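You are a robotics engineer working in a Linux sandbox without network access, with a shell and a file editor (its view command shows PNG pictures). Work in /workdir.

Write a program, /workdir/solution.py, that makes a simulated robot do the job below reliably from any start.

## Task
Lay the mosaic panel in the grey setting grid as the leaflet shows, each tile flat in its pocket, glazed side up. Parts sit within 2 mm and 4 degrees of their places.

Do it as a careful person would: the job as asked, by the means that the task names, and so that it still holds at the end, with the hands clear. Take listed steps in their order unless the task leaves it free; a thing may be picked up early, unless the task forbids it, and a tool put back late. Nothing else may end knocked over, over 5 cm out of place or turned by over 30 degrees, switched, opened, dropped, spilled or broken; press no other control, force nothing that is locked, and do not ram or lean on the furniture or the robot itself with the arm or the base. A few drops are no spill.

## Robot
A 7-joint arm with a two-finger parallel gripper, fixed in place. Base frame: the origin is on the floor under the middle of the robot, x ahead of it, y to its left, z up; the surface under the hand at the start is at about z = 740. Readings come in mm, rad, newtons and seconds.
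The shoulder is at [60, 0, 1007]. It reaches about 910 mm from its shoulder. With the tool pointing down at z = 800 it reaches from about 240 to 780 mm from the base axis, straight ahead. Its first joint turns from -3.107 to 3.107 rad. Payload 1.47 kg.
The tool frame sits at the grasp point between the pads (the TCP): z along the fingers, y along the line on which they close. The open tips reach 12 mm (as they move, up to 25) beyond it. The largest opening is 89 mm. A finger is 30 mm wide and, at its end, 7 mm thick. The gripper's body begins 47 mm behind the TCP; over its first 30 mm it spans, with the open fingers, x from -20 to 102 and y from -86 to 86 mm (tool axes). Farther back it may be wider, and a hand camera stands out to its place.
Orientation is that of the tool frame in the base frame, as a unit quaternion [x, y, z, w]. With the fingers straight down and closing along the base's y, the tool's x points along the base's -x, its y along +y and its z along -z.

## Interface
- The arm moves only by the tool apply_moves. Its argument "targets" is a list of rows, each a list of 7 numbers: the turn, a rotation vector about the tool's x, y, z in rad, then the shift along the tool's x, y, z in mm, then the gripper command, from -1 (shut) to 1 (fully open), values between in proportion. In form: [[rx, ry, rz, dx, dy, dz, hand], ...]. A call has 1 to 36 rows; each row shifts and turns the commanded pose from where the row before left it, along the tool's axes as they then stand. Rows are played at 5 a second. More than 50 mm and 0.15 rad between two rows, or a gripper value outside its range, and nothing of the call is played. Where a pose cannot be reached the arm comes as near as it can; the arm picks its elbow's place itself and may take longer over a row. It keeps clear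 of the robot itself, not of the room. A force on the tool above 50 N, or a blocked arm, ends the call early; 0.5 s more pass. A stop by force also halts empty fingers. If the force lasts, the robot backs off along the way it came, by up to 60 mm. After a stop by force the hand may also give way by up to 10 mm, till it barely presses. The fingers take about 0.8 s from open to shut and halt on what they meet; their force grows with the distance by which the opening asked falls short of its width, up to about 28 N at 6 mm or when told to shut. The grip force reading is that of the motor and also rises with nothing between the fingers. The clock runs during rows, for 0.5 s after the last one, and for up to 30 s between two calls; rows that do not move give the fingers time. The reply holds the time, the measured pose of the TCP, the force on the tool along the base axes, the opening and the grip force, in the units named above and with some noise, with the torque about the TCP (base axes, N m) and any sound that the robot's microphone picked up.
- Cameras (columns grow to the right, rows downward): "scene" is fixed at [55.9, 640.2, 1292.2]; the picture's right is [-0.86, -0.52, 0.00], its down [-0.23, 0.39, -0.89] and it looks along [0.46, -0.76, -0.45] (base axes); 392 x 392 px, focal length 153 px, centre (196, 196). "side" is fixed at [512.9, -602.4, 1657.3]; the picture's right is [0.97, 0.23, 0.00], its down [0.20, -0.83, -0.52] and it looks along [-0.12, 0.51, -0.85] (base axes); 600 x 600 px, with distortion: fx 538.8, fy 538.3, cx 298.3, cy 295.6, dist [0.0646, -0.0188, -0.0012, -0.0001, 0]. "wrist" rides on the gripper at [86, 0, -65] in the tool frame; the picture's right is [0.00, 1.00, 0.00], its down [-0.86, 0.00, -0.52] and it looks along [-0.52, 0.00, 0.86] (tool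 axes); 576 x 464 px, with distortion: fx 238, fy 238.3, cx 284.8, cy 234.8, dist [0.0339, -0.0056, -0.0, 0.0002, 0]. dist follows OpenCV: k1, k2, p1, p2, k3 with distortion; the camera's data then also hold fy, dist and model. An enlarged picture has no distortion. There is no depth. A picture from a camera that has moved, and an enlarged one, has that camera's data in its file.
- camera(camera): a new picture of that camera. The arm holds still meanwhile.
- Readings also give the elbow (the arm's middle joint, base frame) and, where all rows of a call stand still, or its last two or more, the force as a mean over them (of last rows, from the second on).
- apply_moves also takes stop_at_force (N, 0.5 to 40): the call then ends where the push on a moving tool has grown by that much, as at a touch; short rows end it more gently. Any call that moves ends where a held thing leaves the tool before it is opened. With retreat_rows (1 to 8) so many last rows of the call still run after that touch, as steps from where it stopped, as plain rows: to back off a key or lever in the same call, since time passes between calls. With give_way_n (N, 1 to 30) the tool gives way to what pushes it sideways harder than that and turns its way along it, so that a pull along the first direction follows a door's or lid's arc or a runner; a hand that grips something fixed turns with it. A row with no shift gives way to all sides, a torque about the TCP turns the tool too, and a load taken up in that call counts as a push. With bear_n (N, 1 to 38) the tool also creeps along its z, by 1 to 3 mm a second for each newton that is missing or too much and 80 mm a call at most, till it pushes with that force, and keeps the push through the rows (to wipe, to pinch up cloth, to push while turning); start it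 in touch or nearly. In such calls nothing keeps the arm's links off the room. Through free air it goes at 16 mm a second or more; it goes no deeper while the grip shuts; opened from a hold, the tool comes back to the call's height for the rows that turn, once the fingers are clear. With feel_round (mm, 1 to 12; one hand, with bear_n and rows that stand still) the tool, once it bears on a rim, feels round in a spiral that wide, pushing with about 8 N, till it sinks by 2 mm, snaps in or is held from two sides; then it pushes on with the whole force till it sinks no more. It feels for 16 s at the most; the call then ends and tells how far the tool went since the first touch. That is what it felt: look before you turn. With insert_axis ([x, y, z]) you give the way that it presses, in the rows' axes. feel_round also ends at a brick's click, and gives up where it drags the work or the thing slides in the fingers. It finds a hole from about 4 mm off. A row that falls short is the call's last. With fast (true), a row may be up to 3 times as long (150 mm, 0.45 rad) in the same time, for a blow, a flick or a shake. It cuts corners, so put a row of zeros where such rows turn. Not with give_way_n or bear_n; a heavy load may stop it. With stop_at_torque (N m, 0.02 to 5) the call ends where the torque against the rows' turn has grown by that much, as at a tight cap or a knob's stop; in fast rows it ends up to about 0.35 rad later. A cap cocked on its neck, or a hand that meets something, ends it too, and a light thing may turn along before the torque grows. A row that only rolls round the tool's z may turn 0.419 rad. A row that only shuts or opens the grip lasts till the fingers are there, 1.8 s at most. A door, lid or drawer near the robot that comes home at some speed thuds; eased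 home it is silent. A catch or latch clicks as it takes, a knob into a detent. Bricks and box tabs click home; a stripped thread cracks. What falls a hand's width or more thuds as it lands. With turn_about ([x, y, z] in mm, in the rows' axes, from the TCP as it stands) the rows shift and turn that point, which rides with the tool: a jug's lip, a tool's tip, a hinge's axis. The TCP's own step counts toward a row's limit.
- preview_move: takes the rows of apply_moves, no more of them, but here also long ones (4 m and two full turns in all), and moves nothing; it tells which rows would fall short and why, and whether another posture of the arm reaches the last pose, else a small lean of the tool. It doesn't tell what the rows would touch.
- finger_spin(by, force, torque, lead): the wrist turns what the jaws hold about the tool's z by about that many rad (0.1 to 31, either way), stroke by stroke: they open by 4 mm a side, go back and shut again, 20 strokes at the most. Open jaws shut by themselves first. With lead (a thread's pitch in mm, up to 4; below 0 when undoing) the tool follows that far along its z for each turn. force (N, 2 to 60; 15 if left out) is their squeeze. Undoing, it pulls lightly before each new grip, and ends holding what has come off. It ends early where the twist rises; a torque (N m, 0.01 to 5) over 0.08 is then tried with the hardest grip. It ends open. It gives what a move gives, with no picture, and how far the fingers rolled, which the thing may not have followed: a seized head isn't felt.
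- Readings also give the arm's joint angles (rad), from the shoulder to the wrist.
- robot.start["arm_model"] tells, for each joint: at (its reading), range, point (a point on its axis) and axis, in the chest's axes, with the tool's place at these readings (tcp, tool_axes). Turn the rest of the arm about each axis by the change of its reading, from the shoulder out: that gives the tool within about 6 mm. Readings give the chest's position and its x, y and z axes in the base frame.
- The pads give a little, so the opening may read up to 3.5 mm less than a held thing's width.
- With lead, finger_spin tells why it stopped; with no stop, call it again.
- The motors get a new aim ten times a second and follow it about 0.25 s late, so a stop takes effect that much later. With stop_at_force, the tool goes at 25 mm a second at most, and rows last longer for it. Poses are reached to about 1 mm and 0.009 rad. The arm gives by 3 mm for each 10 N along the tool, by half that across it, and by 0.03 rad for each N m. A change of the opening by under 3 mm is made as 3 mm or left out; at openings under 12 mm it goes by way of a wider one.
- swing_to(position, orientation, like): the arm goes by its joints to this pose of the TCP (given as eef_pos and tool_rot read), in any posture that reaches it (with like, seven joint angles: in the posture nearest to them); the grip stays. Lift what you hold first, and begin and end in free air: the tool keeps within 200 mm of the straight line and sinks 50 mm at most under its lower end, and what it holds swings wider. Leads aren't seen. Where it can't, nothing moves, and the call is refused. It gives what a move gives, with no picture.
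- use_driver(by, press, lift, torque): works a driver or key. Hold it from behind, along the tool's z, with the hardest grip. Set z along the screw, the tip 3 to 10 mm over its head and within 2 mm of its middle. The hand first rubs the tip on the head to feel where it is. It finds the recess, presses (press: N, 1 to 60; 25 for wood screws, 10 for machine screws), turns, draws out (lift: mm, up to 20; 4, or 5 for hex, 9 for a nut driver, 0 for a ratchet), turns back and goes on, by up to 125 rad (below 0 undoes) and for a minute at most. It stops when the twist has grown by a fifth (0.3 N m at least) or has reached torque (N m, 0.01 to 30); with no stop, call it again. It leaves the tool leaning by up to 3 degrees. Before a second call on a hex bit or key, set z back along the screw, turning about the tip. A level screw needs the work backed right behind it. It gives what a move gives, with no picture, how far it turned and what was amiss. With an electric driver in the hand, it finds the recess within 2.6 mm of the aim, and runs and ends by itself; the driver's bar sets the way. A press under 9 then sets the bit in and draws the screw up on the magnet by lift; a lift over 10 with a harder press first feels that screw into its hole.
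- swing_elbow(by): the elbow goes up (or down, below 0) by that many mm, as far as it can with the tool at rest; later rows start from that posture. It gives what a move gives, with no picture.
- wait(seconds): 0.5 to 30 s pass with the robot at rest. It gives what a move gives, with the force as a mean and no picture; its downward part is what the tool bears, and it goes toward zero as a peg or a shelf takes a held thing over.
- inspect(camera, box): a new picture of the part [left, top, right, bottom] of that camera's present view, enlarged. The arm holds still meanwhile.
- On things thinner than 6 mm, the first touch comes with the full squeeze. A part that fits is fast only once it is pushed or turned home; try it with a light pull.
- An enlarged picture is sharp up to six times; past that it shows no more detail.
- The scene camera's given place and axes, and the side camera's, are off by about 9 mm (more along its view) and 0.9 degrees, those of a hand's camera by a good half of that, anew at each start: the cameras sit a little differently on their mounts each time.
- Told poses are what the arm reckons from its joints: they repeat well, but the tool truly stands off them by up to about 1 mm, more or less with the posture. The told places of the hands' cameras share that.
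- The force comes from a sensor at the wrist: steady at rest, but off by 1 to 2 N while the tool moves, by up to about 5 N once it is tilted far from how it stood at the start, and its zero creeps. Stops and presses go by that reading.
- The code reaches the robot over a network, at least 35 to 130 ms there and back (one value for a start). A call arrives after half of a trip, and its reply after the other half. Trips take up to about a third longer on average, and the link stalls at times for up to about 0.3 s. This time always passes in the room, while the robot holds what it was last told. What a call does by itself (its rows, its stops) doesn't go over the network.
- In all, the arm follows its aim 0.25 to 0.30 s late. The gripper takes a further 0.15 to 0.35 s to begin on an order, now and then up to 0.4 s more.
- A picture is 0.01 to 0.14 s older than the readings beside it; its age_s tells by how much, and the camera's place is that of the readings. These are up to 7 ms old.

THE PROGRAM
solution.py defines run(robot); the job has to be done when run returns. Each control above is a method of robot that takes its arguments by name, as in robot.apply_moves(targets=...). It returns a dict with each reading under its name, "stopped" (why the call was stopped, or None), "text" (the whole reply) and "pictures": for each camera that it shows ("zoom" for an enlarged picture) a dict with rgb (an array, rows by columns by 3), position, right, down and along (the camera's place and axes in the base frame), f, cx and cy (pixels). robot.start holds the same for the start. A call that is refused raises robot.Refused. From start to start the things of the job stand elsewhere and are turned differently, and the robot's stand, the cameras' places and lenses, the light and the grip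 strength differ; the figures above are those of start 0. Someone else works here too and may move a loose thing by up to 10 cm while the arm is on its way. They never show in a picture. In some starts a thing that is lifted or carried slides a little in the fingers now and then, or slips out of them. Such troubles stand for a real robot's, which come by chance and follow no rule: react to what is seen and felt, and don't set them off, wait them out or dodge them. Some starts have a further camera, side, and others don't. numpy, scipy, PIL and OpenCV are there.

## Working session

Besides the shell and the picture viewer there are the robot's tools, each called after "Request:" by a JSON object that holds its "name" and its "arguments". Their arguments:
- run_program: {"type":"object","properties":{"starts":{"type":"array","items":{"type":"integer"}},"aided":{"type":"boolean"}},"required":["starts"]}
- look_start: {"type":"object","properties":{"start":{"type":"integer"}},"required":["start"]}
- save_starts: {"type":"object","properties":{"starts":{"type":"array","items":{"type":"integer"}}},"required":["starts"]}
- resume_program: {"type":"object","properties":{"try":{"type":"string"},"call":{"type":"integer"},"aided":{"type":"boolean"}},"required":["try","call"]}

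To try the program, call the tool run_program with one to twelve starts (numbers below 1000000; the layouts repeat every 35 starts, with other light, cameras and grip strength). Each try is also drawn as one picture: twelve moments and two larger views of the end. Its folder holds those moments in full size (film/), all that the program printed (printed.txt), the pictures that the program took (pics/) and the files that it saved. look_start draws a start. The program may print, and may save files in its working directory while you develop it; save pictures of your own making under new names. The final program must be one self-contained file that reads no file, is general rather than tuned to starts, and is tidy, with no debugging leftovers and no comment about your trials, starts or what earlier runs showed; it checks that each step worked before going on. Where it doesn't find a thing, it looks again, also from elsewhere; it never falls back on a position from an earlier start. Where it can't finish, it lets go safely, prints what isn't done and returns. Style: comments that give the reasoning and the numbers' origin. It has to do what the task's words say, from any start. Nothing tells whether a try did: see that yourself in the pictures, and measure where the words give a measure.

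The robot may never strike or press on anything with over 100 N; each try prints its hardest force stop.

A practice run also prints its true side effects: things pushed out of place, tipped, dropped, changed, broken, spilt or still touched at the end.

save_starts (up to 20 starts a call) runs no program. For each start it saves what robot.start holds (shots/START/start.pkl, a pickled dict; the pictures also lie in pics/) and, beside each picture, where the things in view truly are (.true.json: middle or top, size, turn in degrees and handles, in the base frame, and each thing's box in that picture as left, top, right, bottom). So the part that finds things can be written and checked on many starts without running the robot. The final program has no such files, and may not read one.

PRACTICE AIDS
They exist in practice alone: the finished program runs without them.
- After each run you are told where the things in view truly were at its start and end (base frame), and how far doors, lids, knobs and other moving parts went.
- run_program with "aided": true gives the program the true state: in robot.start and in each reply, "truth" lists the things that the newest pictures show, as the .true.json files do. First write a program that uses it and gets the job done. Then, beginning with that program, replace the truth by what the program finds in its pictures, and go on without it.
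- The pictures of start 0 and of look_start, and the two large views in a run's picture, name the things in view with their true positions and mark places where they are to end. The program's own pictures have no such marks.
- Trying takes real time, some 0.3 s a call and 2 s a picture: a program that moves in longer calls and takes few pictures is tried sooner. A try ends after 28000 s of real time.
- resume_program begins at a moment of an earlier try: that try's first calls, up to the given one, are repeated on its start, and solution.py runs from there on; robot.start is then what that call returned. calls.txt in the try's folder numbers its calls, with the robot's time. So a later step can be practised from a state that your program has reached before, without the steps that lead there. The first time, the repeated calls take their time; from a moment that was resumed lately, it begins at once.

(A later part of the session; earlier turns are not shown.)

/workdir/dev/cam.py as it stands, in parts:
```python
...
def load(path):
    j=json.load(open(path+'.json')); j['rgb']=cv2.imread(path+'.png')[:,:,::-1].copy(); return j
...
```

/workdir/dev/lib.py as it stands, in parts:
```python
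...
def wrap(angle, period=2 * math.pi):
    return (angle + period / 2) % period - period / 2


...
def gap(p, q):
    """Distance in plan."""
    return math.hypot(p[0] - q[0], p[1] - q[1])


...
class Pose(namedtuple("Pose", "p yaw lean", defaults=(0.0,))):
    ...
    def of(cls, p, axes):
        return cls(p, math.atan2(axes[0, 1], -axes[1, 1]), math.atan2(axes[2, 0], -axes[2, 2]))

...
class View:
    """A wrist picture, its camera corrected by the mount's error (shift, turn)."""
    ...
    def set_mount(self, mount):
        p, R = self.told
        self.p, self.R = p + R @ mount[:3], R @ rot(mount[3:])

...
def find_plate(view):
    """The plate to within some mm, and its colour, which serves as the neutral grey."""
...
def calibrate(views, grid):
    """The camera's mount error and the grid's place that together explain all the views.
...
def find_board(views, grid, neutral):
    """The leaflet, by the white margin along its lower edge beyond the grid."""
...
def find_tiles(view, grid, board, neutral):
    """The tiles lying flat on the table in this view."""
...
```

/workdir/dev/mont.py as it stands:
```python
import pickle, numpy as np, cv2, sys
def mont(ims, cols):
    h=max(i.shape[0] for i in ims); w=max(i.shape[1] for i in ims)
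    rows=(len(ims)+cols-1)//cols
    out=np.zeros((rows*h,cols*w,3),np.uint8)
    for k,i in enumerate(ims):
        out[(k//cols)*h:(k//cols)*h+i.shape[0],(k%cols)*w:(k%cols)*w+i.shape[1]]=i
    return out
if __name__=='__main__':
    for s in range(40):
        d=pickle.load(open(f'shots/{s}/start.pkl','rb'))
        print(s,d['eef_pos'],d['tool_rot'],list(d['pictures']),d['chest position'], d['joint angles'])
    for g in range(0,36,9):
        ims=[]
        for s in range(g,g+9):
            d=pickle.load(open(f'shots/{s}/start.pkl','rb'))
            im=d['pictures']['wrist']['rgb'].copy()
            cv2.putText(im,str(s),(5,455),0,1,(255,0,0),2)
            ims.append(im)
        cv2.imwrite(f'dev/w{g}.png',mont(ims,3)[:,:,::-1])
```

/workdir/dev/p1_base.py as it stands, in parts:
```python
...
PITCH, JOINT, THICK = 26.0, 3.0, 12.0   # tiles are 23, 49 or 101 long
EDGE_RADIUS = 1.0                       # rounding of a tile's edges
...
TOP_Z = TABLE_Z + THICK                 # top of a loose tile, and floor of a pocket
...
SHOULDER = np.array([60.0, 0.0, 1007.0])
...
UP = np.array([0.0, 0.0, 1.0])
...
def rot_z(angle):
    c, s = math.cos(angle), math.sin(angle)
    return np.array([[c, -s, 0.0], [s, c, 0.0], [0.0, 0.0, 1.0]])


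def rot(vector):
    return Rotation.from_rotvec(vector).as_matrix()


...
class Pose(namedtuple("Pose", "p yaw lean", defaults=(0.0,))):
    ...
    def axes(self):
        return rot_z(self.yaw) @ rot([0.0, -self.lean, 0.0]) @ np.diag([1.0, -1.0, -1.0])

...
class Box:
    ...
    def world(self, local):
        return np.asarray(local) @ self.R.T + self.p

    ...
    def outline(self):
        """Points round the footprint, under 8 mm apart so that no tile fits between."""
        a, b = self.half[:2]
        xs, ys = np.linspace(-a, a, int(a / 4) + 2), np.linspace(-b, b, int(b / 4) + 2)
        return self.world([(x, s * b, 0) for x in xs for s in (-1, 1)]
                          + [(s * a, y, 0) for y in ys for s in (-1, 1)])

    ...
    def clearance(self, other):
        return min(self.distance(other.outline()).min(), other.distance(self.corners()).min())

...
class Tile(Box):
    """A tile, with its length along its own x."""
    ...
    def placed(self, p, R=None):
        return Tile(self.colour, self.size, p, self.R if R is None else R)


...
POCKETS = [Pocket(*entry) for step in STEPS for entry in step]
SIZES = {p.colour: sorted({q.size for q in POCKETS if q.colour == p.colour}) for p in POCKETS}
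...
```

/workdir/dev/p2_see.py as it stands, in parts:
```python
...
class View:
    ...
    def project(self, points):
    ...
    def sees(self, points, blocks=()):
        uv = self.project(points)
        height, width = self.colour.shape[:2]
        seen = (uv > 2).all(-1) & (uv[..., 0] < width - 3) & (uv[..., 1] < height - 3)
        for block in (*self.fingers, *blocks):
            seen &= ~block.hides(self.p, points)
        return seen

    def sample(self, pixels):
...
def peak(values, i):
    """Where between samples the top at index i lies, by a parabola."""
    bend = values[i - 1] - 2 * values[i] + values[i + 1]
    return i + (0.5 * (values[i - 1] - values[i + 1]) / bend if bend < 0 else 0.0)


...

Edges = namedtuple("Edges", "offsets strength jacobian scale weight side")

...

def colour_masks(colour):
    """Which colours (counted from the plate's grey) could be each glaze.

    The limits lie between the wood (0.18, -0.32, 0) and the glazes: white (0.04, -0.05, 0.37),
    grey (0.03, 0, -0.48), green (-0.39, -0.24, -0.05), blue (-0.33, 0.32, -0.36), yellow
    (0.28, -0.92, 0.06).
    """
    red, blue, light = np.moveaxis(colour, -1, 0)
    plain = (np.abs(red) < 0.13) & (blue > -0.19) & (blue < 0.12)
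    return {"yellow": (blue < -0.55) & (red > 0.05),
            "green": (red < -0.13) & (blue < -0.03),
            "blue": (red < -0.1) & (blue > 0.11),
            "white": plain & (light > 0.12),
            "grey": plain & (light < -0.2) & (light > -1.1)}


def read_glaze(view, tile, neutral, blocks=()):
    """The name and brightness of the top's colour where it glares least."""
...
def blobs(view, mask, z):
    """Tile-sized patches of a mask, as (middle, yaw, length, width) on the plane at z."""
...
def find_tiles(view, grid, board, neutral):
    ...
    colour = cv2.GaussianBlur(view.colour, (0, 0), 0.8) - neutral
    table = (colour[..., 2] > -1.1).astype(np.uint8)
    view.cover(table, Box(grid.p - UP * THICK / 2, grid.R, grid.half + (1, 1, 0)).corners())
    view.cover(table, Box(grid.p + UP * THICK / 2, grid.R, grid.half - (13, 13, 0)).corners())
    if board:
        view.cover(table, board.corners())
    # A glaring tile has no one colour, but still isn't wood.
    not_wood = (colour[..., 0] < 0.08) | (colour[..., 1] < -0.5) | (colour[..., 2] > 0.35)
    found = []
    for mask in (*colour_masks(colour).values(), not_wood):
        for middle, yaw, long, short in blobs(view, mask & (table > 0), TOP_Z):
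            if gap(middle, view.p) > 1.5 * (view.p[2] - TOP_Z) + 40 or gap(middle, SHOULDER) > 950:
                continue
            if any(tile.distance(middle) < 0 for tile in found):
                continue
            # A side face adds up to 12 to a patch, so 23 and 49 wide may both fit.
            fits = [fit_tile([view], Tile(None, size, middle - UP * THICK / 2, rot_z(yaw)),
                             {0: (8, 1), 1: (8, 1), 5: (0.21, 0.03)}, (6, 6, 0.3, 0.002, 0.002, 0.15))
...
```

```bash
cd /workdir && cat dev/t3.py dev/cam.py dev/show.py && cat solution.py | tail -150
```

```text
from lib import *
from cam import load
from mont import mont
import glob,time,json,sys
np.set_printoptions(precision=2,suppress=True,linewidth=150)
def draw(im,v,t,col=(255,0,0),k=1):
    c=v.project(t.corners())*k+(k-1)/2
    for i,j in ((1,3),(3,7),(7,5),(5,1)): cv2.line(im,tuple((c[i]*16).astype(int)),tuple((c[j]*16).astype(int)),col,1,cv2.LINE_AA,4)
out=[]
for d in sorted(glob.glob('runs/006_*')):
    s=int(d.split('start')[1]); fs=sorted(glob.glob(d+'/pics/0*.png'))[3:]
    P=[load(f[:-4]) for f in fs]; V=[View(p,np.zeros(6)) for p in P]
    t0=time.time(); g,neu=find_plate(V[0]); m,g=calibrate(V[5::2],g); t1=time.time()
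    for v in V: v.set_mount(m)
    b=find_board(V[1:4],g,neu); t2=time.time()
    print(d,m*[1,1,1,1e3,1e3,1e3],g.p,g.yaw*1e3,g.local(b.foot),t1-t0,t2-t1)
    th=json.load(open(f'shots/{s}/pics/000_side.true.json'))['things']
    for p,v in zip(P[1:4],V[1:4]):
        t0=time.time(); T=find_tiles(v,g,b,neu); im=p['rgb'].copy(); E=[]
        for t in T:
            draw(im,v,t); cv2.putText(im,str(t.colour)[:3],tuple(v.project(t.p).astype(int)),0,.4,(255,0,255))
            for k in th:
                if gap(k['centre'],t.p)<15: E.append([*(t.p-k['centre'])[:2],math.degrees(wrap(t.yaw-math.radians(k['yaw']),t.symmetry))])
        c=v.project(b.corners()).astype(int); cv2.line(im,tuple(c[0]),tuple(c[3]),(0,0,255)); draw(im,v,Box(g.p-UP*6,g.R,g.half))
        print('  ',len(T),np.mean(E,0),np.abs(E).max(0),round(time.time()-t0,1)); out.append(im)
cv2.imwrite('dev/a.png',mont(out,3)[:,:,::-1])
import numpy as np, json, cv2
def load(path):
    j=json.load(open(path+'.json')); j['rgb']=cv2.imread(path+'.png')[:,:,::-1].copy(); return j
def KD(p):
    K=np.array([[p['f'],0,p['cx']],[0,p.get('fy',p['f']),p['cy']],[0,0,1.]]); return K,np.array(p.get('dist',np.zeros(5)),float)
def Rc(p): return np.array([p['right'],p['down'],p['along']],float).T
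def back(p,uv,z):
    K,D=KD(p); n=cv2.undistortPoints(np.array(uv,float).reshape(-1,1,2),K,D).reshape(-1,2)
    d=np.c_[n,np.ones(len(n))]@Rc(p).T; c=np.array(p['position'])
    return c+d*((z-c[2])/d[:,2])[:,None]
def proj(p,P):
    K,D=KD(p); q=(np.array(P,float).reshape(-1,3)-p['position'])@Rc(p)
    return cv2.projectPoints(q,np.zeros(3),np.zeros(3),K,D)[0].reshape(-1,2)
import sys; sys.path.insert(0,'dev')
from mont import *
import glob
# usage: show.py dir cols first last
d=sys.argv[1]; cols=int(sys.argv[2]); 
fs=sorted(glob.glob(d+'/pics/*.png'))
fs=[f for f in fs if not f.split('/')[-1].startswith('000')]
if len(sys.argv)>3:
    sel=sys.argv[3]
    fs=fs[slice(*[int(x) if x else None for x in sel.split(':')])] if ':' in sel else [f for f in fs if int(f.split('/')[-1].split('_')[0]) in map(int,sel.split(','))]
ims=[]
for f in fs:
    i=cv2.imread(f); cv2.putText(i,f.split('/')[-1][:-4],(5,20),0,0.6,(0,0,255),2); ims.append(i)
m=mont(ims,cols)
if len(sys.argv)>4: m=cv2.resize(m,None,fx=float(sys.argv[4]),fy=float(sys.argv[4]),interpolation=cv2.INTER_AREA)
cv2.imwrite('dev/a.png',m)
import math
import cv2
import numpy as np
from scipy.spatial.transform import Rotation

TABLE_Z=740.; THICK=12.; FLOOR_Z=752.; RIB_H=4.5; PITCH=26.
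PLATE=(286.,182.)
SHOULDER=np.array([60.,0.,1007.])
def wrap(a,period=2*math.pi): return (a+period/2)%period-period/2
def rotz(a):
    c,s=math.cos(a),math.sin(a); return np.array([[c,-s,0],[s,c,0],[0,0,1.]])
def rotv(v): return Rotation.from_rotvec(v).as_matrix()
def heading(a): return np.array([math.cos(a),math.sin(a),0.])
def azimuth(p): return math.atan2(p[1]-SHOULDER[1],p[0]-SHOULDER[0])
def reach(p): return math.hypot(p[1]-SHOULDER[1],p[0]-SHOULDER[0])
def tool_axes(yaw,lean=0.):
    return rotz(yaw)@rotv([0,-lean,0])@np.diag([1.,-1,-1])
def yaw_lean(R):
    yaw=math.atan2(R[0,1],-R[1,1])
    return yaw, math.atan2(R[2,0],-R[2,2])

class View:
    def __init__(s,pic,mount=None):
        s.pic=pic; s.rgb=np.asarray(pic['rgb'])
        s.K=np.array([[pic['f'],0,pic['cx']],[0,pic.get('fy',pic['f']),pic['cy']],[0,0,1.]])
        s.D=np.array(pic.get('dist',np.zeros(5)),float)
        s.R0=Rotation.from_matrix(np.array([pic['right'],pic['down'],pic['along']],float).T).as_matrix()
        s.p0=np.array(pic['position'],float)
        s.set_mount(np.zeros(6) if mount is None else mount)
    def set_mount(s,m):
        s.p=s.p0+s.R0@m[:3]; s.R=s.R0@rotv(m[3:6])
    def project(s,P):
        q=(np.asarray(P,float)-s.p)@s.R
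        z=np.maximum(q[...,2],1e-3); x=q[...,0]/z; y=q[...,1]/z
        r2=np.minimum(x*x+y*y,4.); k1,k2,p1,p2,k3=s.D
        g=1+r2*(k1+r2*(k2+r2*k3))
        u=x*g+2*p1*x*y+p2*(r2+2*x*x); v=y*g+p1*(r2+2*y*y)+2*p2*x*y
        return np.stack([s.K[0,0]*u+s.K[0,2],s.K[1,1]*v+s.K[1,2]],-1)
    def on_plane(s,uv,z):
        n=cv2.undistortPoints(np.array(uv,float).reshape(-1,1,2),s.K,s.D).reshape(-1,2)
        d=np.c_[n,np.ones(len(n))]@s.R.T
        return s.p+d*((z-s.p[2])/d[:,2])[:,None]
    def inside(s,uv,m=2):
        h,w=s.rgb.shape[:2]
        return (uv[...,0]>m)&(uv[...,0]<w-1-m)&(uv[...,1]>m)&(uv[...,1]<h-1-m)

def sample(img,uv):
    sh=uv.shape[:-1]; f=np.clip(uv,-1e4,1e4).reshape(-1,2).astype(np.float32); n=len(f); w=1024
    pad=np.zeros(((n+w-1)//w*w,2),np.float32); pad[:n]=f; pad=pad.reshape(-1,w,2)
    out=cv2.remap(img,pad,None,cv2.INTER_LINEAR,borderMode=cv2.BORDER_REPLICATE)
    return out.reshape(-1,*img.shape[2:])[:n].reshape(*sh,*img.shape[2:])
def log_colour(rgb):
    l=np.log(rgb.astype(np.float32)+8)
    return np.stack([l[...,0]-l[...,1],l[...,2]-l[...,1],l[...,1]],-1)
def wood_colour(c):
    c=c.reshape(-1,3)
    m=(c[:,0]>.08)&(c[:,0]<.34)&(c[:,1]>-.6)&(c[:,1]<-.22)&(c[:,2]>4.4)
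    return np.median(c[m],0) if m.sum()>200 else None
def plan_points(centre,yaw,half,step,z):
    u=np.arange(-half[0],half[0]+1e-6,step); v=np.arange(-half[1],half[1]+1e-6,step)
    U,V=np.meshgrid(u,v)
    return np.stack([U,V,np.zeros_like(U)],-1)@rotz(yaw).T+[centre[0],centre[1],z]

def find_plate(view):
    P=plan_points(view.p,0,(700,700),2.5,FLOOR_Z); uv=view.project(P); ok=view.inside(uv)
    c=sample(log_colour(cv2.GaussianBlur(view.rgb,(0,0),1.)),uv)
    wood=wood_colour(c[ok])
    if wood is None: return None
    d=c-wood
    m=(ok&(abs(d[...,0]+.2)<.13)&(abs(d[...,1]-.36)<.15)&(abs(d[...,2]-.03)<.27)).astype(np.uint8)
    m=cv2.morphologyEx(m,cv2.MORPH_CLOSE,np.ones((3,3),np.uint8))
    m=cv2.morphologyEx(m,cv2.MORPH_OPEN,cv2.getStructuringElement(cv2.MORPH_ELLIPSE,(13,13)))
    for k in cv2.findContours(m,cv2.RETR_EXTERNAL,cv2.CHAIN_APPROX_SIMPLE)[0]:
        (x,y),(w,h),a=cv2.minAreaRect(k)
        if w<h: w,h,a=h,w,a+90
        if abs(w*2.5-PLATE[0])<25 and abs(h*2.5-PLATE[1])<25 and cv2.contourArea(k)>.85*w*h:
            c=P[0,0]+[x*2.5,y*2.5,0]
            out=azimuth(c)
            return c,out+wrap(math.radians(a)+math.pi/2-out,math.pi)
    return None

class Arm:
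    def __init__(s,robot):
        s.robot=robot; s.grip=1.; s.note(robot.start)
    def note(s,r):
        s.last=r; s.p=np.array(r['eef_pos'],float); s.R=Rotation.from_quat(r['tool_rot']).as_matrix()
        s.q=np.array(r['joint angles'],float); return r
    def rows(s,way,step=40.,turn=.14):
        p,R=s.p,s.R; yaw,lean=yaw_lean(R); rows=[]
        yaw=azimuth(p)+wrap(yaw-azimuth(p)+s.q[6])-s.q[6]
        for p1,yaw1,lean1 in way:
            p1=np.array(p1,float); yaw1=azimuth(p1)+wrap(yaw1-azimuth(p1))
            n=int(max(1,math.ceil(np.linalg.norm(p1-p)/step),math.ceil(math.hypot(yaw1-yaw,lean1-lean)/turn)))
            for k in range(1,n+1):
                Rn=tool_axes(yaw+(yaw1-yaw)*k/n,lean+(lean1-lean)*k/n)
                rows.append([*Rotation.from_matrix(R.T@Rn).as_rotvec(),*(R.T@(p1-p)/n),s.grip]); R=Rn
            p,yaw,lean=p1,yaw1,lean1
        return [[float(v) for v in r] for r in rows]
    def go(s,p,yaw,lean=0.,step=40.,**kw):
        rows=s.rows([(p,yaw,lean)],step)
        for i in range(0,len(rows),36):
            r=s.note(s.robot.apply_moves(targets=rows[i:i+36],**kw))
        return r
    def swing(s,p,yaw,lean):
        a=azimuth(p)
        return s.note(s.robot.swing_to(position=[float(v) for v in p],orientation=[float(v) for v in Rotation.from_matrix(tool_axes(yaw,lean)).as_quat()],like=[a,-.2,0,1.7,0,1.3,float(wrap(a-yaw))]))
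    def set_width(s,w):
        s.grip=float(np.clip(w/44.4-1,-1,1))
        return s.note(s.robot.apply_moves(targets=[[0,0,0,0,0,0,s.grip]]))
    def look(s,mount=None,box=None):
        if box is None: return View(s.robot.camera(camera='wrist')['pictures']['wrist'],mount)
        return View(s.robot.inspect(camera='wrist',box=box)['pictures']['zoom'],mount)
def run(robot):
    a=Arm(robot)
    a.go([*a.p[:2],1130],yaw_lean(a.R)[0])
    a.swing([400,0,1000],0,0)
    G=np.array([464.9,-.9,0]); gy=-1.570
    def exact(p,yaw,tol=.4):
        for i in range(6):
            a.go(p,yaw)
            if np.linalg.norm(a.p-p)<tol*1.5 and abs(wrap(yaw_lean(a.R)[0]-yaw))<.004: break
            a.go(p+np.array([0,0,2.]),yaw)
        print(' exact',i,(a.p-p).round(1))
    def job(x,y,yaw,w,tip,d,u,v):
        a.set_width(w+14)
        a.go([x,y,830],yaw); a.look()
        exact(np.array([x,y,752-d+tip]),yaw)
        r=a.set_width(0); print('grip',r['width'],r['finger_force'],r['ft_force'],r['eef_pos'])
        r=a.go([x,y,810],yaw); print('lift',r['width'],r['stopped']); a.look(box=[170,140,400,380])
        P=G+rotz(gy)@[u,v,0]
        r=a.go(P+[0,0,810],gy); print('carry',r['width'],r['stopped'])
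        exact(P+[0,0,764+tip+6],gy)
        a.look(); a.look(box=[150,120,420,360])
        exact(P+[0,0,764+tip+.7],gy)
        r=a.set_width(w+5); print('open',r['width'],r['ft_force'],r['t'])
        a.go(P+[0,0,825],gy); a.look(box=[150,90,420,330])
    job(321,109,math.radians(123),23,25.4,4,-78,65)
    job(334,-52,math.radians(-102),49,23.1,4,-78,26)
    job(493,284,math.radians(-34),23,25.4,4,-26,39)
    a.set_width(0)
    a.go([620,376,830],.5,.6); a.go([620-14,376-8,785],.5,.6)
    r=a.go([620-14,376-8,760],.5,.6,step=1.5,stop_at_force=3); print(r['text'][:200])
    a.look()
    R=a.R; ax=R.T@[0,0,-1.]; d=R.T@(-heading(.5)*5)
    r=a.note(robot.apply_moves(targets=[[0,0,0,*map(float,d),-1]]*12,bear_n=5,insert_axis=[float(v) for v in ax])); print(r['text'][:400])
    a.look()
    a.go(a.p+[0,0,50],.5,.6); a.look()
```

```bash
cd /workdir && cat dev/p1_base.py dev/p2_see.py > dev/lib.py && python3 dev/t3.py; nproc; python3 -c "import cv2,scipy,numpy;print(cv2.__version__,scipy.__version__,numpy.__version__)"
```

```text
runs/006_start0 [ 4.13  2.77 12.03 -0.77  1.35 -8.96] [464.87  -0.88 752.  ] -1569.312229488785 [-15.57 212.67 -12.  ] 0.3829941749572754 0.3609433174133301
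   6 [-0.19 -1.76  0.13] [0.99 2.79 0.67] 0.1
   11 [-0.35 -1.04  0.12] [1.24 2.15 1.49] 0.2
   9 [-0.31 -0.98  0.2 ] [1.39 2.27 0.68] 0.1
runs/006_start16 [ 4.8   1.18 -3.51  0.12  7.33 -6.37] [565.04 -50.49 752.  ] -1571.5132229112548 [ 22.41 206.48 -12.  ] 0.36324596405029297 0.3513185977935791
   8 [-0.75  0.02  0.01] [1.43 0.76 0.55] 0.1
   7 [-0.    0.89 -0.44] [0.51 1.66 1.07] 0.2
   5 [-0.14  0.28 -0.31] [0.55 0.59 0.69] 0.2
runs/006_start23 [-2.61  3.23 -1.84  3.44  3.24 -2.13] [ 463.25 -100.5   752.  ] -1572.226152388426 [ 50. 216. -12.] 0.37506914138793945 0.39366602897644043
   9 [-1.46  0.42 -0.14] [1.97 0.98 0.77] 0.1
   14 [-1.71  0.69  0.06] [2.28 1.71 0.66] 0.2
   8 [-1.3  -0.17  0.16] [2.18 1.03 0.76] 0.1
runs/006_start27 [-2.59  2.54 -2.79  7.16  1.66  1.  ] [434.16 294.01 752.  ] -786.097481417278 [ -1. 189. -12.] 0.33750271797180176 0.3916900157928467
   9 [-0.44  1.4  -0.05] [1.2  2.41 0.58] 0.1
   9 [-1.16  1.39 -0.02] [1.45 2.11 0.83] 0.2
   5 [-0.97  0.97 -0.02] [1.6  1.71 0.22] 0.2
2
4.12.0 1.16.1 2.3.5
```

View /workdir/dev/a.png

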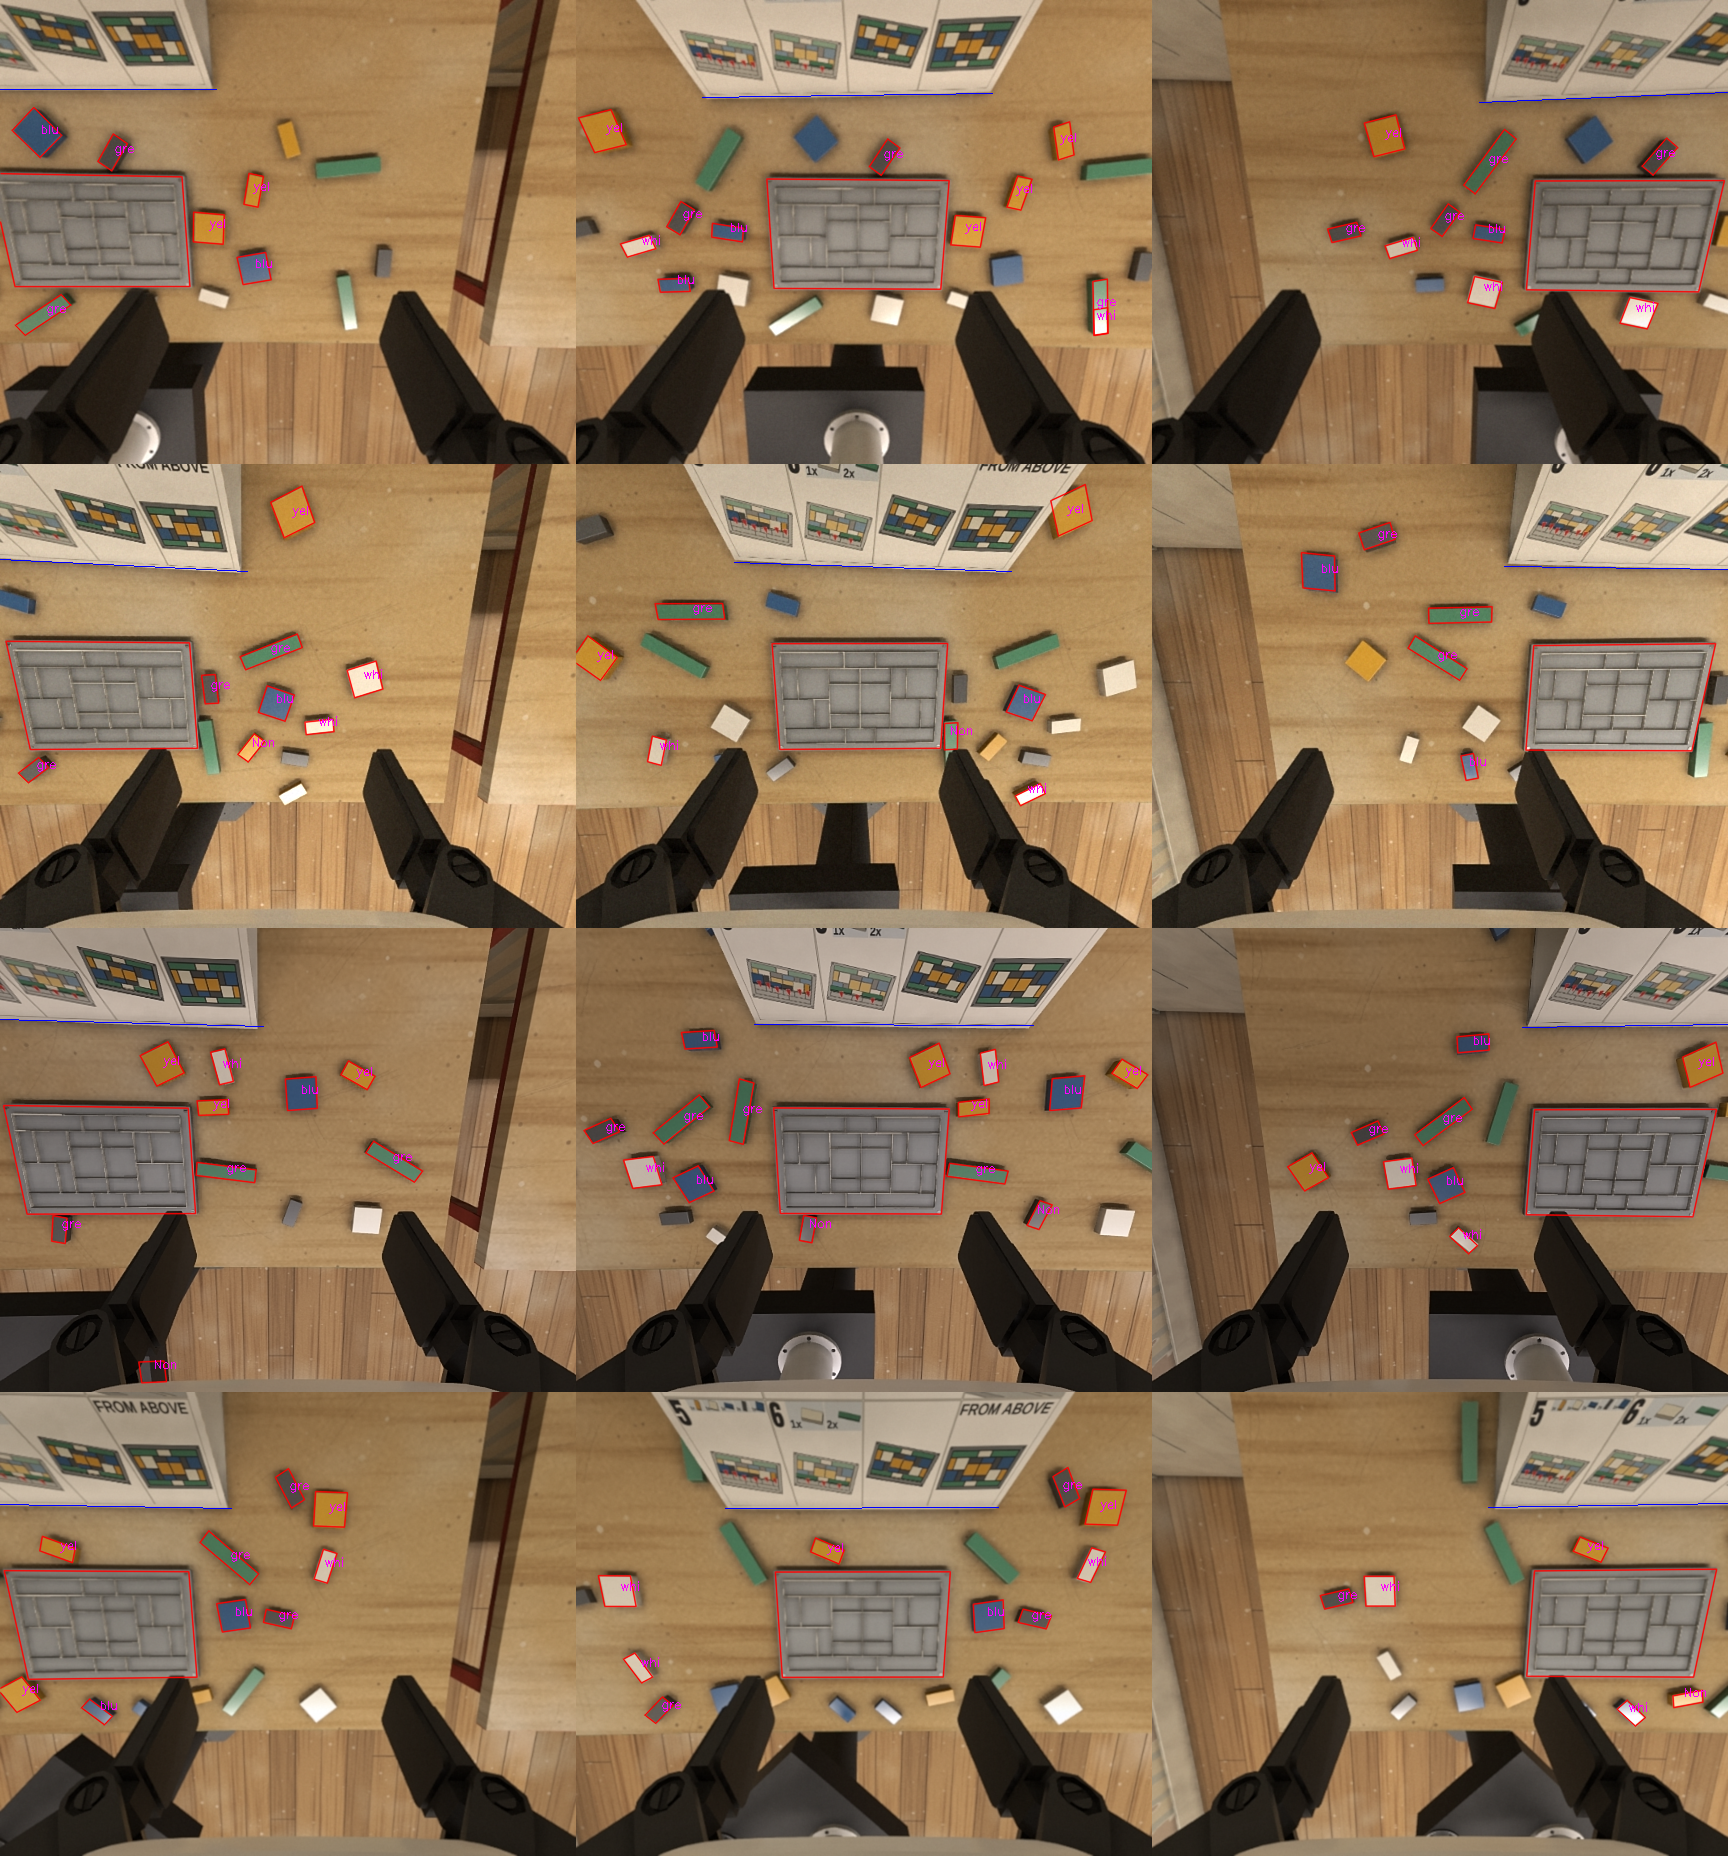

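```bash
cd /workdir && cat > dev/t4.py <<'EOF'
from lib import *
import lib
from cam import load
import glob,time,json,sys
np.set_printoptions(precision=2,suppress=True,linewidth=150)
d='runs/006_start0'; s=0
fs=sorted(glob.glob(d+'/pics/0*.png'))[3:]
P=[load(f[:-4]) for f in fs]; V=[View(p,np.zeros(6)) for p in P]
g,neu=find_plate(V[0]); m,g=calibrate(V[5::2],g)
for v in V: v.set_mount(m)
b=find_board(V[1:4],g,neu)
th=json.load(open(f'shots/{s}/pics/000_side.true.json'))['things']
ob=lib.blobs; of=lib.fit_tile
def bl(*a):
    for x in ob(*a):
        print('blob',x[0],np.array(x[1:])); yield x
def ft(views,guess,*a,**k):
    t,sh=of(views,guess,*a,**k)
    e=[(k['name'],*(t.p-k['centre'])[:2].round(1),round(math.degrees(wrap(t.yaw-math.radians(k['yaw']),t.symmetry)),1)) for k in th if gap(k['centre'],t.p)<15]
    print('   fit',t.size,round(sh,2),(t.p-guess.p),[tuple(map(str,x)) for x in e]); return t,sh
lib.blobs=bl; lib.fit_tile=ft
find_tiles(V[1],g,b,neu)
EOF
python3 dev/t4.py
```

```text
blob [ 475.48 -183.68  752.  ] [ 3.08 53.08 51.76]
   fit (49.0, 49.0) 1.0 [-0.65  3.06 -0.04] [('yellow square tile', '-0.2', '-0.6', '-0.3')]
blob [ 536.29 -257.3   752.  ] [ 2.97 52.56 26.44]
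   fit (49.0, 23.0) 1.0 [ 0.34  2.34 -0.05] []
blob [ 611.72 -311.5   752.  ] [ 0.3  51.78 25.31]
   fit (49.0, 23.0) 0.75 [ 1.15  1.13 -0.02] [('yellow half tile', '-0.1', '-0.4', '0.3')]
blob [322.61 100.35 752.  ] [  2.16 106.    21.89]
   fit (101.0, 23.0) 1.0 [-0.69  5.94 -0.09] [('green border strip', '0.9', '-2.7', '0.6')]
blob [ 359.91 -413.32  752.  ] [ 0.18 70.53 20.71]
   fit (49.0, 23.0) 0.75 [ 6.42  1.17 -0.03] []
blob [ 572.05 -404.7   752.  ] [ 1.68 99.8  23.68]
   fit (101.0, 23.0) 0.75 [ 1.32  1.63 -0.04] [('green border strip', '0.4', '-1.1', '0.2')]
blob [ 407.38 -256.06  752.  ] [ 0.19 47.05 45.42]
   fit (49.0, 49.0) 1.0 [-0.91  1.97 -0.09] [('blue square tile', '-0.5', '-1.1', '0.7')]
blob [612.22  57.5  752.  ] [ 0.69 52.21 48.21]
   fit (49.0, 49.0) 0.88 [ 2.79  4.72 -0.12] [('blue square tile', '-1.0', '-2.8', '-0.1')]
blob [ 56.33 -41.7  752.  ] [  2.85 111.92  54.58]
blob [ 349.36 -184.94  752.  ] [ 1.26 50.81 24.04]
   fit (49.0, 23.0) 0.75 [-2.17  3.89 -0.  ] [('white half tile', '-4.8', '-0.0', '-0.1')]
blob [142.07 158.52 752.  ] [ 1.55 74.25 61.71]
blob [586.22 -47.36 752.  ] [ 2.69 57.2  38.29]
   fit (49.0, 23.0) 0.88 [ 3.6   4.76 -0.02] [('grey half tile', '-0.2', '-1.6', '-0.3')]
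blob [142.06 157.65 752.  ] [ 1.55 72.51 61.71]
   fit (49.0, 49.0) 0.44 [-1.9   3.82  0.01] []
blob [322.81  99.77 752.  ] [  2.16 112.68  27.73]
blob [ 350.73 -185.19  752.  ] [ 1.23 49.26 23.64]
   fit (49.0, 23.0) 0.75 [0.93 2.76 0.  ] [('white half tile', '-0.3', '-1.4', '-0.6')]
blob [ 344.69 -416.88  752.  ] [  0.2  106.71  27.57]
   fit (101.0, 23.0) 0.75 [-0.03  0.45 -0.06] []
blob [ 406.82 -256.08  752.  ] [ 0.19 52.89 51.58]
blob [ 416.04 -474.7   752.  ] [ 0.   45.71 21.11]
   fit (49.0, 23.0) 0.75 [-1.06  1.24 -0.02] [('grey half tile', '-2.0', '-0.5', '-0.2')]
blob [ 475.   -183.46  752.  ] [ 3.1  53.55 52.39]
blob [ 536.19 -257.19  752.  ] [ 2.95 54.09 27.14]
blob [ 571.7  -404.19  752.  ] [  1.67 104.02  28.37]
   fit (101.0, 23.0) 0.75 [ 1.84 -0.43 -0.04] [('green border strip', '0.5', '-2.6', '0.2')]
blob [586.34 -46.11 752.  ] [ 2.53 49.67 27.32]
blob [ 611.49 -311.69  752.  ] [ 0.31 53.19 26.72]
   fit (49.0, 23.0) 0.75 [ 1.37  1.32 -0.02] [('yellow half tile', '-0.1', '-0.4', '0.4')]
blob [612.15  57.13 752.  ] [ 0.71 57.63 55.65]
```

```bash
cd /workdir && python3 - <<'EOF'
import re
s=open('dev/p2_see.py').read()
a=s.index('Edges = namedtuple'); b=s.index('def colour_masks')
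new='''Edges = namedtuple("Edges", "offsets strength jacobian scale weight blur line")


def tile_edges(view, tile, span, blocks, sunk):
    """Edge strength across each visible 10 mm piece of the tile's edges, within span (mm).

    A sunk tile stands in a pocket, whose ribs hide its lower edges.
    """
    eye, unit = tile.local(view.p), np.eye(3)
    pixels_per_mm = view.K[0, 0] / np.linalg.norm(eye)
    pieces = []
    for number, (axis, sign) in enumerate(itertools.product((0, 1), (-1, 1))):
        along, side = unit[1 - axis], sign * unit[axis]
        upper, lower = ((side + face) * (tile.half - EDGE_RADIUS) for face in (UP, -UP))
        ray = (eye - upper) * (1 - along)
        ray /= np.linalg.norm(ray)
        across = np.cross(along, ray) * EDGE_RADIUS
        across *= np.sign(np.cross(along, UP) @ side)
        crease = upper + (side + UP) * EDGE_RADIUS / math.sqrt(2)
        flank = (ray @ side) * THICK * pixels_per_mm        # width of the side face in pixels
        # Lines as (point, weight, blur): a crease is only a soft change of shade, and
        # a side face under 4 pixels wide shows as a single edge somewhere within it.
        if flank <= 0:
            lines = [(upper + across, 1.0, 0.0)]
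        elif sunk:
            lines = [(crease, 0.5, 0.0)]
        elif flank < 4:
            lines = [((upper + lower) / 2 + across, 1.0, flank / 2)]
        else:
            lines = [(crease, 0.5, 0.0), (lower + across, 1.0, 0.0)]
        length = tile.half[1 - axis] - 2.5
        count = max(2, round(length / 5))
        for (n, (point, weight, blur)), k in itertools.product(enumerate(lines), range(count)):
            stations = ((k + np.linspace(0.1, 0.9, 5)) / count * 2 - 1) * length
            pieces.append((point + stations[:, None] * along, weight, blur, 2 * number + n))
    local, weight, blur, line = (np.array(column) for column in zip(*pieces))
    keep = view.sees(tile.world(local), blocks).all(1)
    if not keep.any():
        return None
    local = local[keep]
    pixels = view.project(tile.world(local))
    tangent = pixels[:, -1] - pixels[:, 0]
    normal = tangent[:, ::-1] * (1, -1) / np.linalg.norm(tangent, axis=1)[:, None]
    middle = local[:, 2]
    motions = [np.tile(e, (len(middle), 1)) for e in unit] + [np.cross(e, middle) for e in unit]
    jacobian = np.stack([((view.project(tile.world(middle + 1e-3 * m)) - pixels[:, 2]) * normal).sum(1) / 1e-3
                         for m in motions], -1)
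    scale = np.linalg.norm(jacobian[:, :3], axis=1)
    steps = int(2 * (span * scale.max() + 6))
    offsets = np.arange(-steps, steps + 1) * 0.5
    profile = view.sample(pixels[:, :, None] + offsets[:, None] * normal[:, None, None]).mean(1)
    # Hue counts for more than brightness, which shadows and ribs change too.  The factor
    # (a blur of 2 samples times root 2 pi) turns the slope into the height of the step.
    slope = gaussian_filter1d(profile * (1.5, 1.5, 1.0), 2.0, axis=1, order=1)
    return Edges(offsets, 5.0 * np.linalg.norm(slope, axis=-1), jacobian, scale,
                 weight[keep], blur[keep], line[keep])


def fit_tile(views, guess, search, spread, blocks=(), sunk=False):
    """Fits the tile's edges to the pictures; gives the tile and the share of its outline found.

    The six freedoms are shifts along and turns about the tile's own axes.  Those
    in search ({freedom: (range, step)}) are first tried all through; spread holds the
    standard deviation to be expected of each.
    """
    spread = np.array(spread, float)

    def shifted(x):
        return guess.placed(guess.world(x[:3]), guess.R @ rot(x[3:]))

    def edges(x, span):
        found = (tile_edges(view, shifted(x), span, blocks, sunk) for view in views)
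        return [e for e in found if e is not None]

    ranges = [search.get(k, (0, 1)) for k in range(6)]
    tries = np.array(list(itertools.product(*(np.arange(-r, r + s / 2, s) for r, s in ranges))))
    score = -0.01 * ((tries / spread) ** 2).sum(1)
    coarse = edges(np.zeros(6), sum(r * (1 if k < 3 else guess.half.max()) for k, (r, _) in enumerate(ranges)))
    for e in coarse:
        # Saturated, so that one glaring line doesn't outweigh the tile's four edges.
        worth = e.strength / (e.strength + 0.2)
        index = np.clip(np.rint((tries @ e.jacobian.T - e.offsets[0]) * 2), 0, len(e.offsets) - 1).astype(int)
        score += worth[np.arange(len(worth)), index] @ e.weight / e.weight.sum() / len(coarse)
    x = tries[np.argmax(score)]

    share = 0.0
    for window in (1.5, 1.0, 0.7):
        rows = []
        for e in edges(x, window):
            for strength, jacobian, scale, weight, blur, line in zip(*e[1:]):
                reach = max(window * scale, 1.6) + blur
                tops = np.flatnonzero((strength[1:-1] > strength[:-2]) & (strength[1:-1] >= strength[2:])) + 1
                tops = tops[(np.abs(e.offsets[tops]) <= reach) & (strength[tops] > 0.06)]
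                offset, trust = 0.0, 0.0
                if len(tops):
                    k = tops[np.argmax(strength[tops] * np.exp(-0.5 * (e.offsets[tops] / reach) ** 2))]
                    offset, trust = e.offsets[0] + 0.5 * peak(strength, k), min(1.0, strength[k] / 0.15)
                sigma = math.hypot(0.2 * scale, 0.35, blur)     # 0.2 mm of rounded edge, 0.35 px
                rows.append((*(jacobian / sigma), offset / sigma, trust, weight, line))
        if len(rows) < 4:
            return shifted(x), 0.0
        rows = np.array(rows)
        A, b, trust, weight, line = rows[:, :6], *rows[:, 6:].T
        change = np.zeros(6)
        for _ in range(6):
            w = trust * weight ** 2 / (1 + ((b - A @ change) / 1.5) ** 2)
            change = np.linalg.solve(A.T @ (A * w[:, None]) + np.diag(spread ** -2),
                                     A.T @ (w * b) - x / spread ** 2)
        x = x + change
        # A side counts by the better of its two lines: shadow may swallow the other.
        good = trust * (np.abs(b - A @ change) < 2.5)
        share = float(np.mean([max(good[line == n].mean() for n in set(line) if n // 2 == side)
                               for side in set(line // 2)]))
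    return shifted(x), share


'''
s=s[:a]+new+s[b:]
a=s.index('    found = []\n    for mask in (*colour_masks')
s=s[:a]+'''    fits = []
    for mask in (*colour_masks(colour).values(), not_wood):
        for middle, yaw, long, short in blobs(view, mask & (table > 0), TOP_Z):
            if gap(middle, view.p) > 1.5 * (view.p[2] - TOP_Z) + 40 or gap(middle, SHOULDER) > 950:
                continue
            # A side face adds up to 12 to a patch, so 23 and 49 wide may both fit.
            fits += [fit_tile([view], Tile(None, size, middle - UP * THICK / 2, rot_z(yaw)),
                              {0: (8, 1), 1: (8, 1), 5: (0.21, 0.03)}, (6, 6, 0.3, 0.002, 0.002, 0.15))
                     for size in sorted({pocket.size for pocket in POCKETS})
                     if -14 < long - size[0] < 24 and -10 < short - size[1] < 22]
    # Larger tiles go first, as glare can make part of one look like a smaller one.
    found = []
    for tile, share in sorted(fits, key=lambda fit: -fit[1] * sum(fit[0].size)):
        if (share > 0.82 and view.sees(tile.outline() + UP * THICK / 2).mean() > 0.85
                and all(tile.clearance(other) > -4 for other in found)):
            tile.colour, tile.shade = read_glaze(view, tile, neutral)
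            if tile.colour is None or tile.size not in SIZES[tile.colour]:
                tile.colour, tile.shade = None, math.inf
            found.append(tile)
    return found
'''
open('dev/p2_see.py','w').write(s)
EOF
cat dev/p1_base.py dev/p2_see.py > dev/lib.py && python3 dev/t3.py
python3 - <<'EOF'
import json,glob,pickle,numpy as np
zs=set();n=[];ch=set()
for s in range(40):
    names=[]
    for f in glob.glob(f'/workdir/shots/{s}/pics/*.true.json'):
        th=json.load(open(f))['things']; zs|={round(k['centre'][2]) for k in th}; names.append(len(th))
    st=pickle.load(open(f'/workdir/shots/{s}/start.pkl','rb')); ch.add(tuple(np.round(st['chest position'])))
    n.append(max(names))
print(zs,n,ch); print(st.keys())
EOF
```

```text
runs/006_start0 [ 4.13  2.77 12.03 -0.77  1.35 -8.96] [464.87  -0.88 752.  ] -1569.312229488785 [-15.57 212.67 -12.  ] 0.4240093231201172 0.4232296943664551
   20 [ 0.12 -1.75  0.03] [1.39 3.84 0.65] 0.2
   30 [-0.27 -1.2   0.18] [1.21 3.   2.43] 0.4
   22 [-0.09 -0.77  0.2 ] [1.12 1.73 0.67] 0.3
runs/006_start16 [ 4.8   1.18 -3.51  0.12  7.33 -6.37] [565.04 -50.49 752.  ] -1571.5132229112548 [ 22.41 206.48 -12.  ] 0.4133453369140625 0.4039437770843506
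   20 [-0.6   0.12 -0.02] [1.42 0.39 0.41] 0.2
   29 [-0.27  0.87 -0.06] [1.06 1.97 1.67] 0.3
   20 [-0.27  0.24 -0.06] [0.81 1.06 0.71] 0.2
runs/006_start23 [-2.61  3.23 -1.84  3.44  3.24 -2.13] [ 463.25 -100.5   752.  ] -1572.226152388426 [ 50. 216. -12.] 0.4178426265716553 0.42608165740966797
   19 [-1.47  0.17 -0.22] [2.02 1.28 0.8 ] 0.2
   30 [-1.79  0.68 -0.04] [2.54 2.69 1.  ] 0.3
   19 [-1.15 -0.22  0.02] [1.75 1.33 0.61] 0.2
runs/006_start27 [-2.59  2.54 -2.79  7.16  1.66  1.  ] [434.16 294.01 752.  ] -786.097481417278 [ -1. 189. -12.] 0.3713099956512451 0.4125945568084717
   21 [-0.47  1.19 -0.13] [1.47 1.93 1.14] 0.2
   28 [-1.34  1.43  0.07] [2.27 2.17 1.6 ] 0.3
   19 [-1.2   0.82  0.05] [1.91 1.53 0.66] 0.2
{746} [16, 16, 16, 16, 16, 16, 16, 16, 16, 16, 16, 16, 16, 16, 16, 16, 16, 16, 16, 16, 16, 16, 16, 16, 16, 16, 16, 16, 16, 16, 16, 16, 16, 16, 16, 16, 16, 16, 16, 16] {(np.float64(0.0), np.float64(-0.0), np.float64(1007.0))}
dict_keys(['stopped', 'text', 't', 'eef_pos', 'tool_rot', 'ft_force', 'moment', 'width', 'finger_force', 'joint angles', 'elbow', 'chest position', 'chest axes', 'pictures', 'arm_model'])
```

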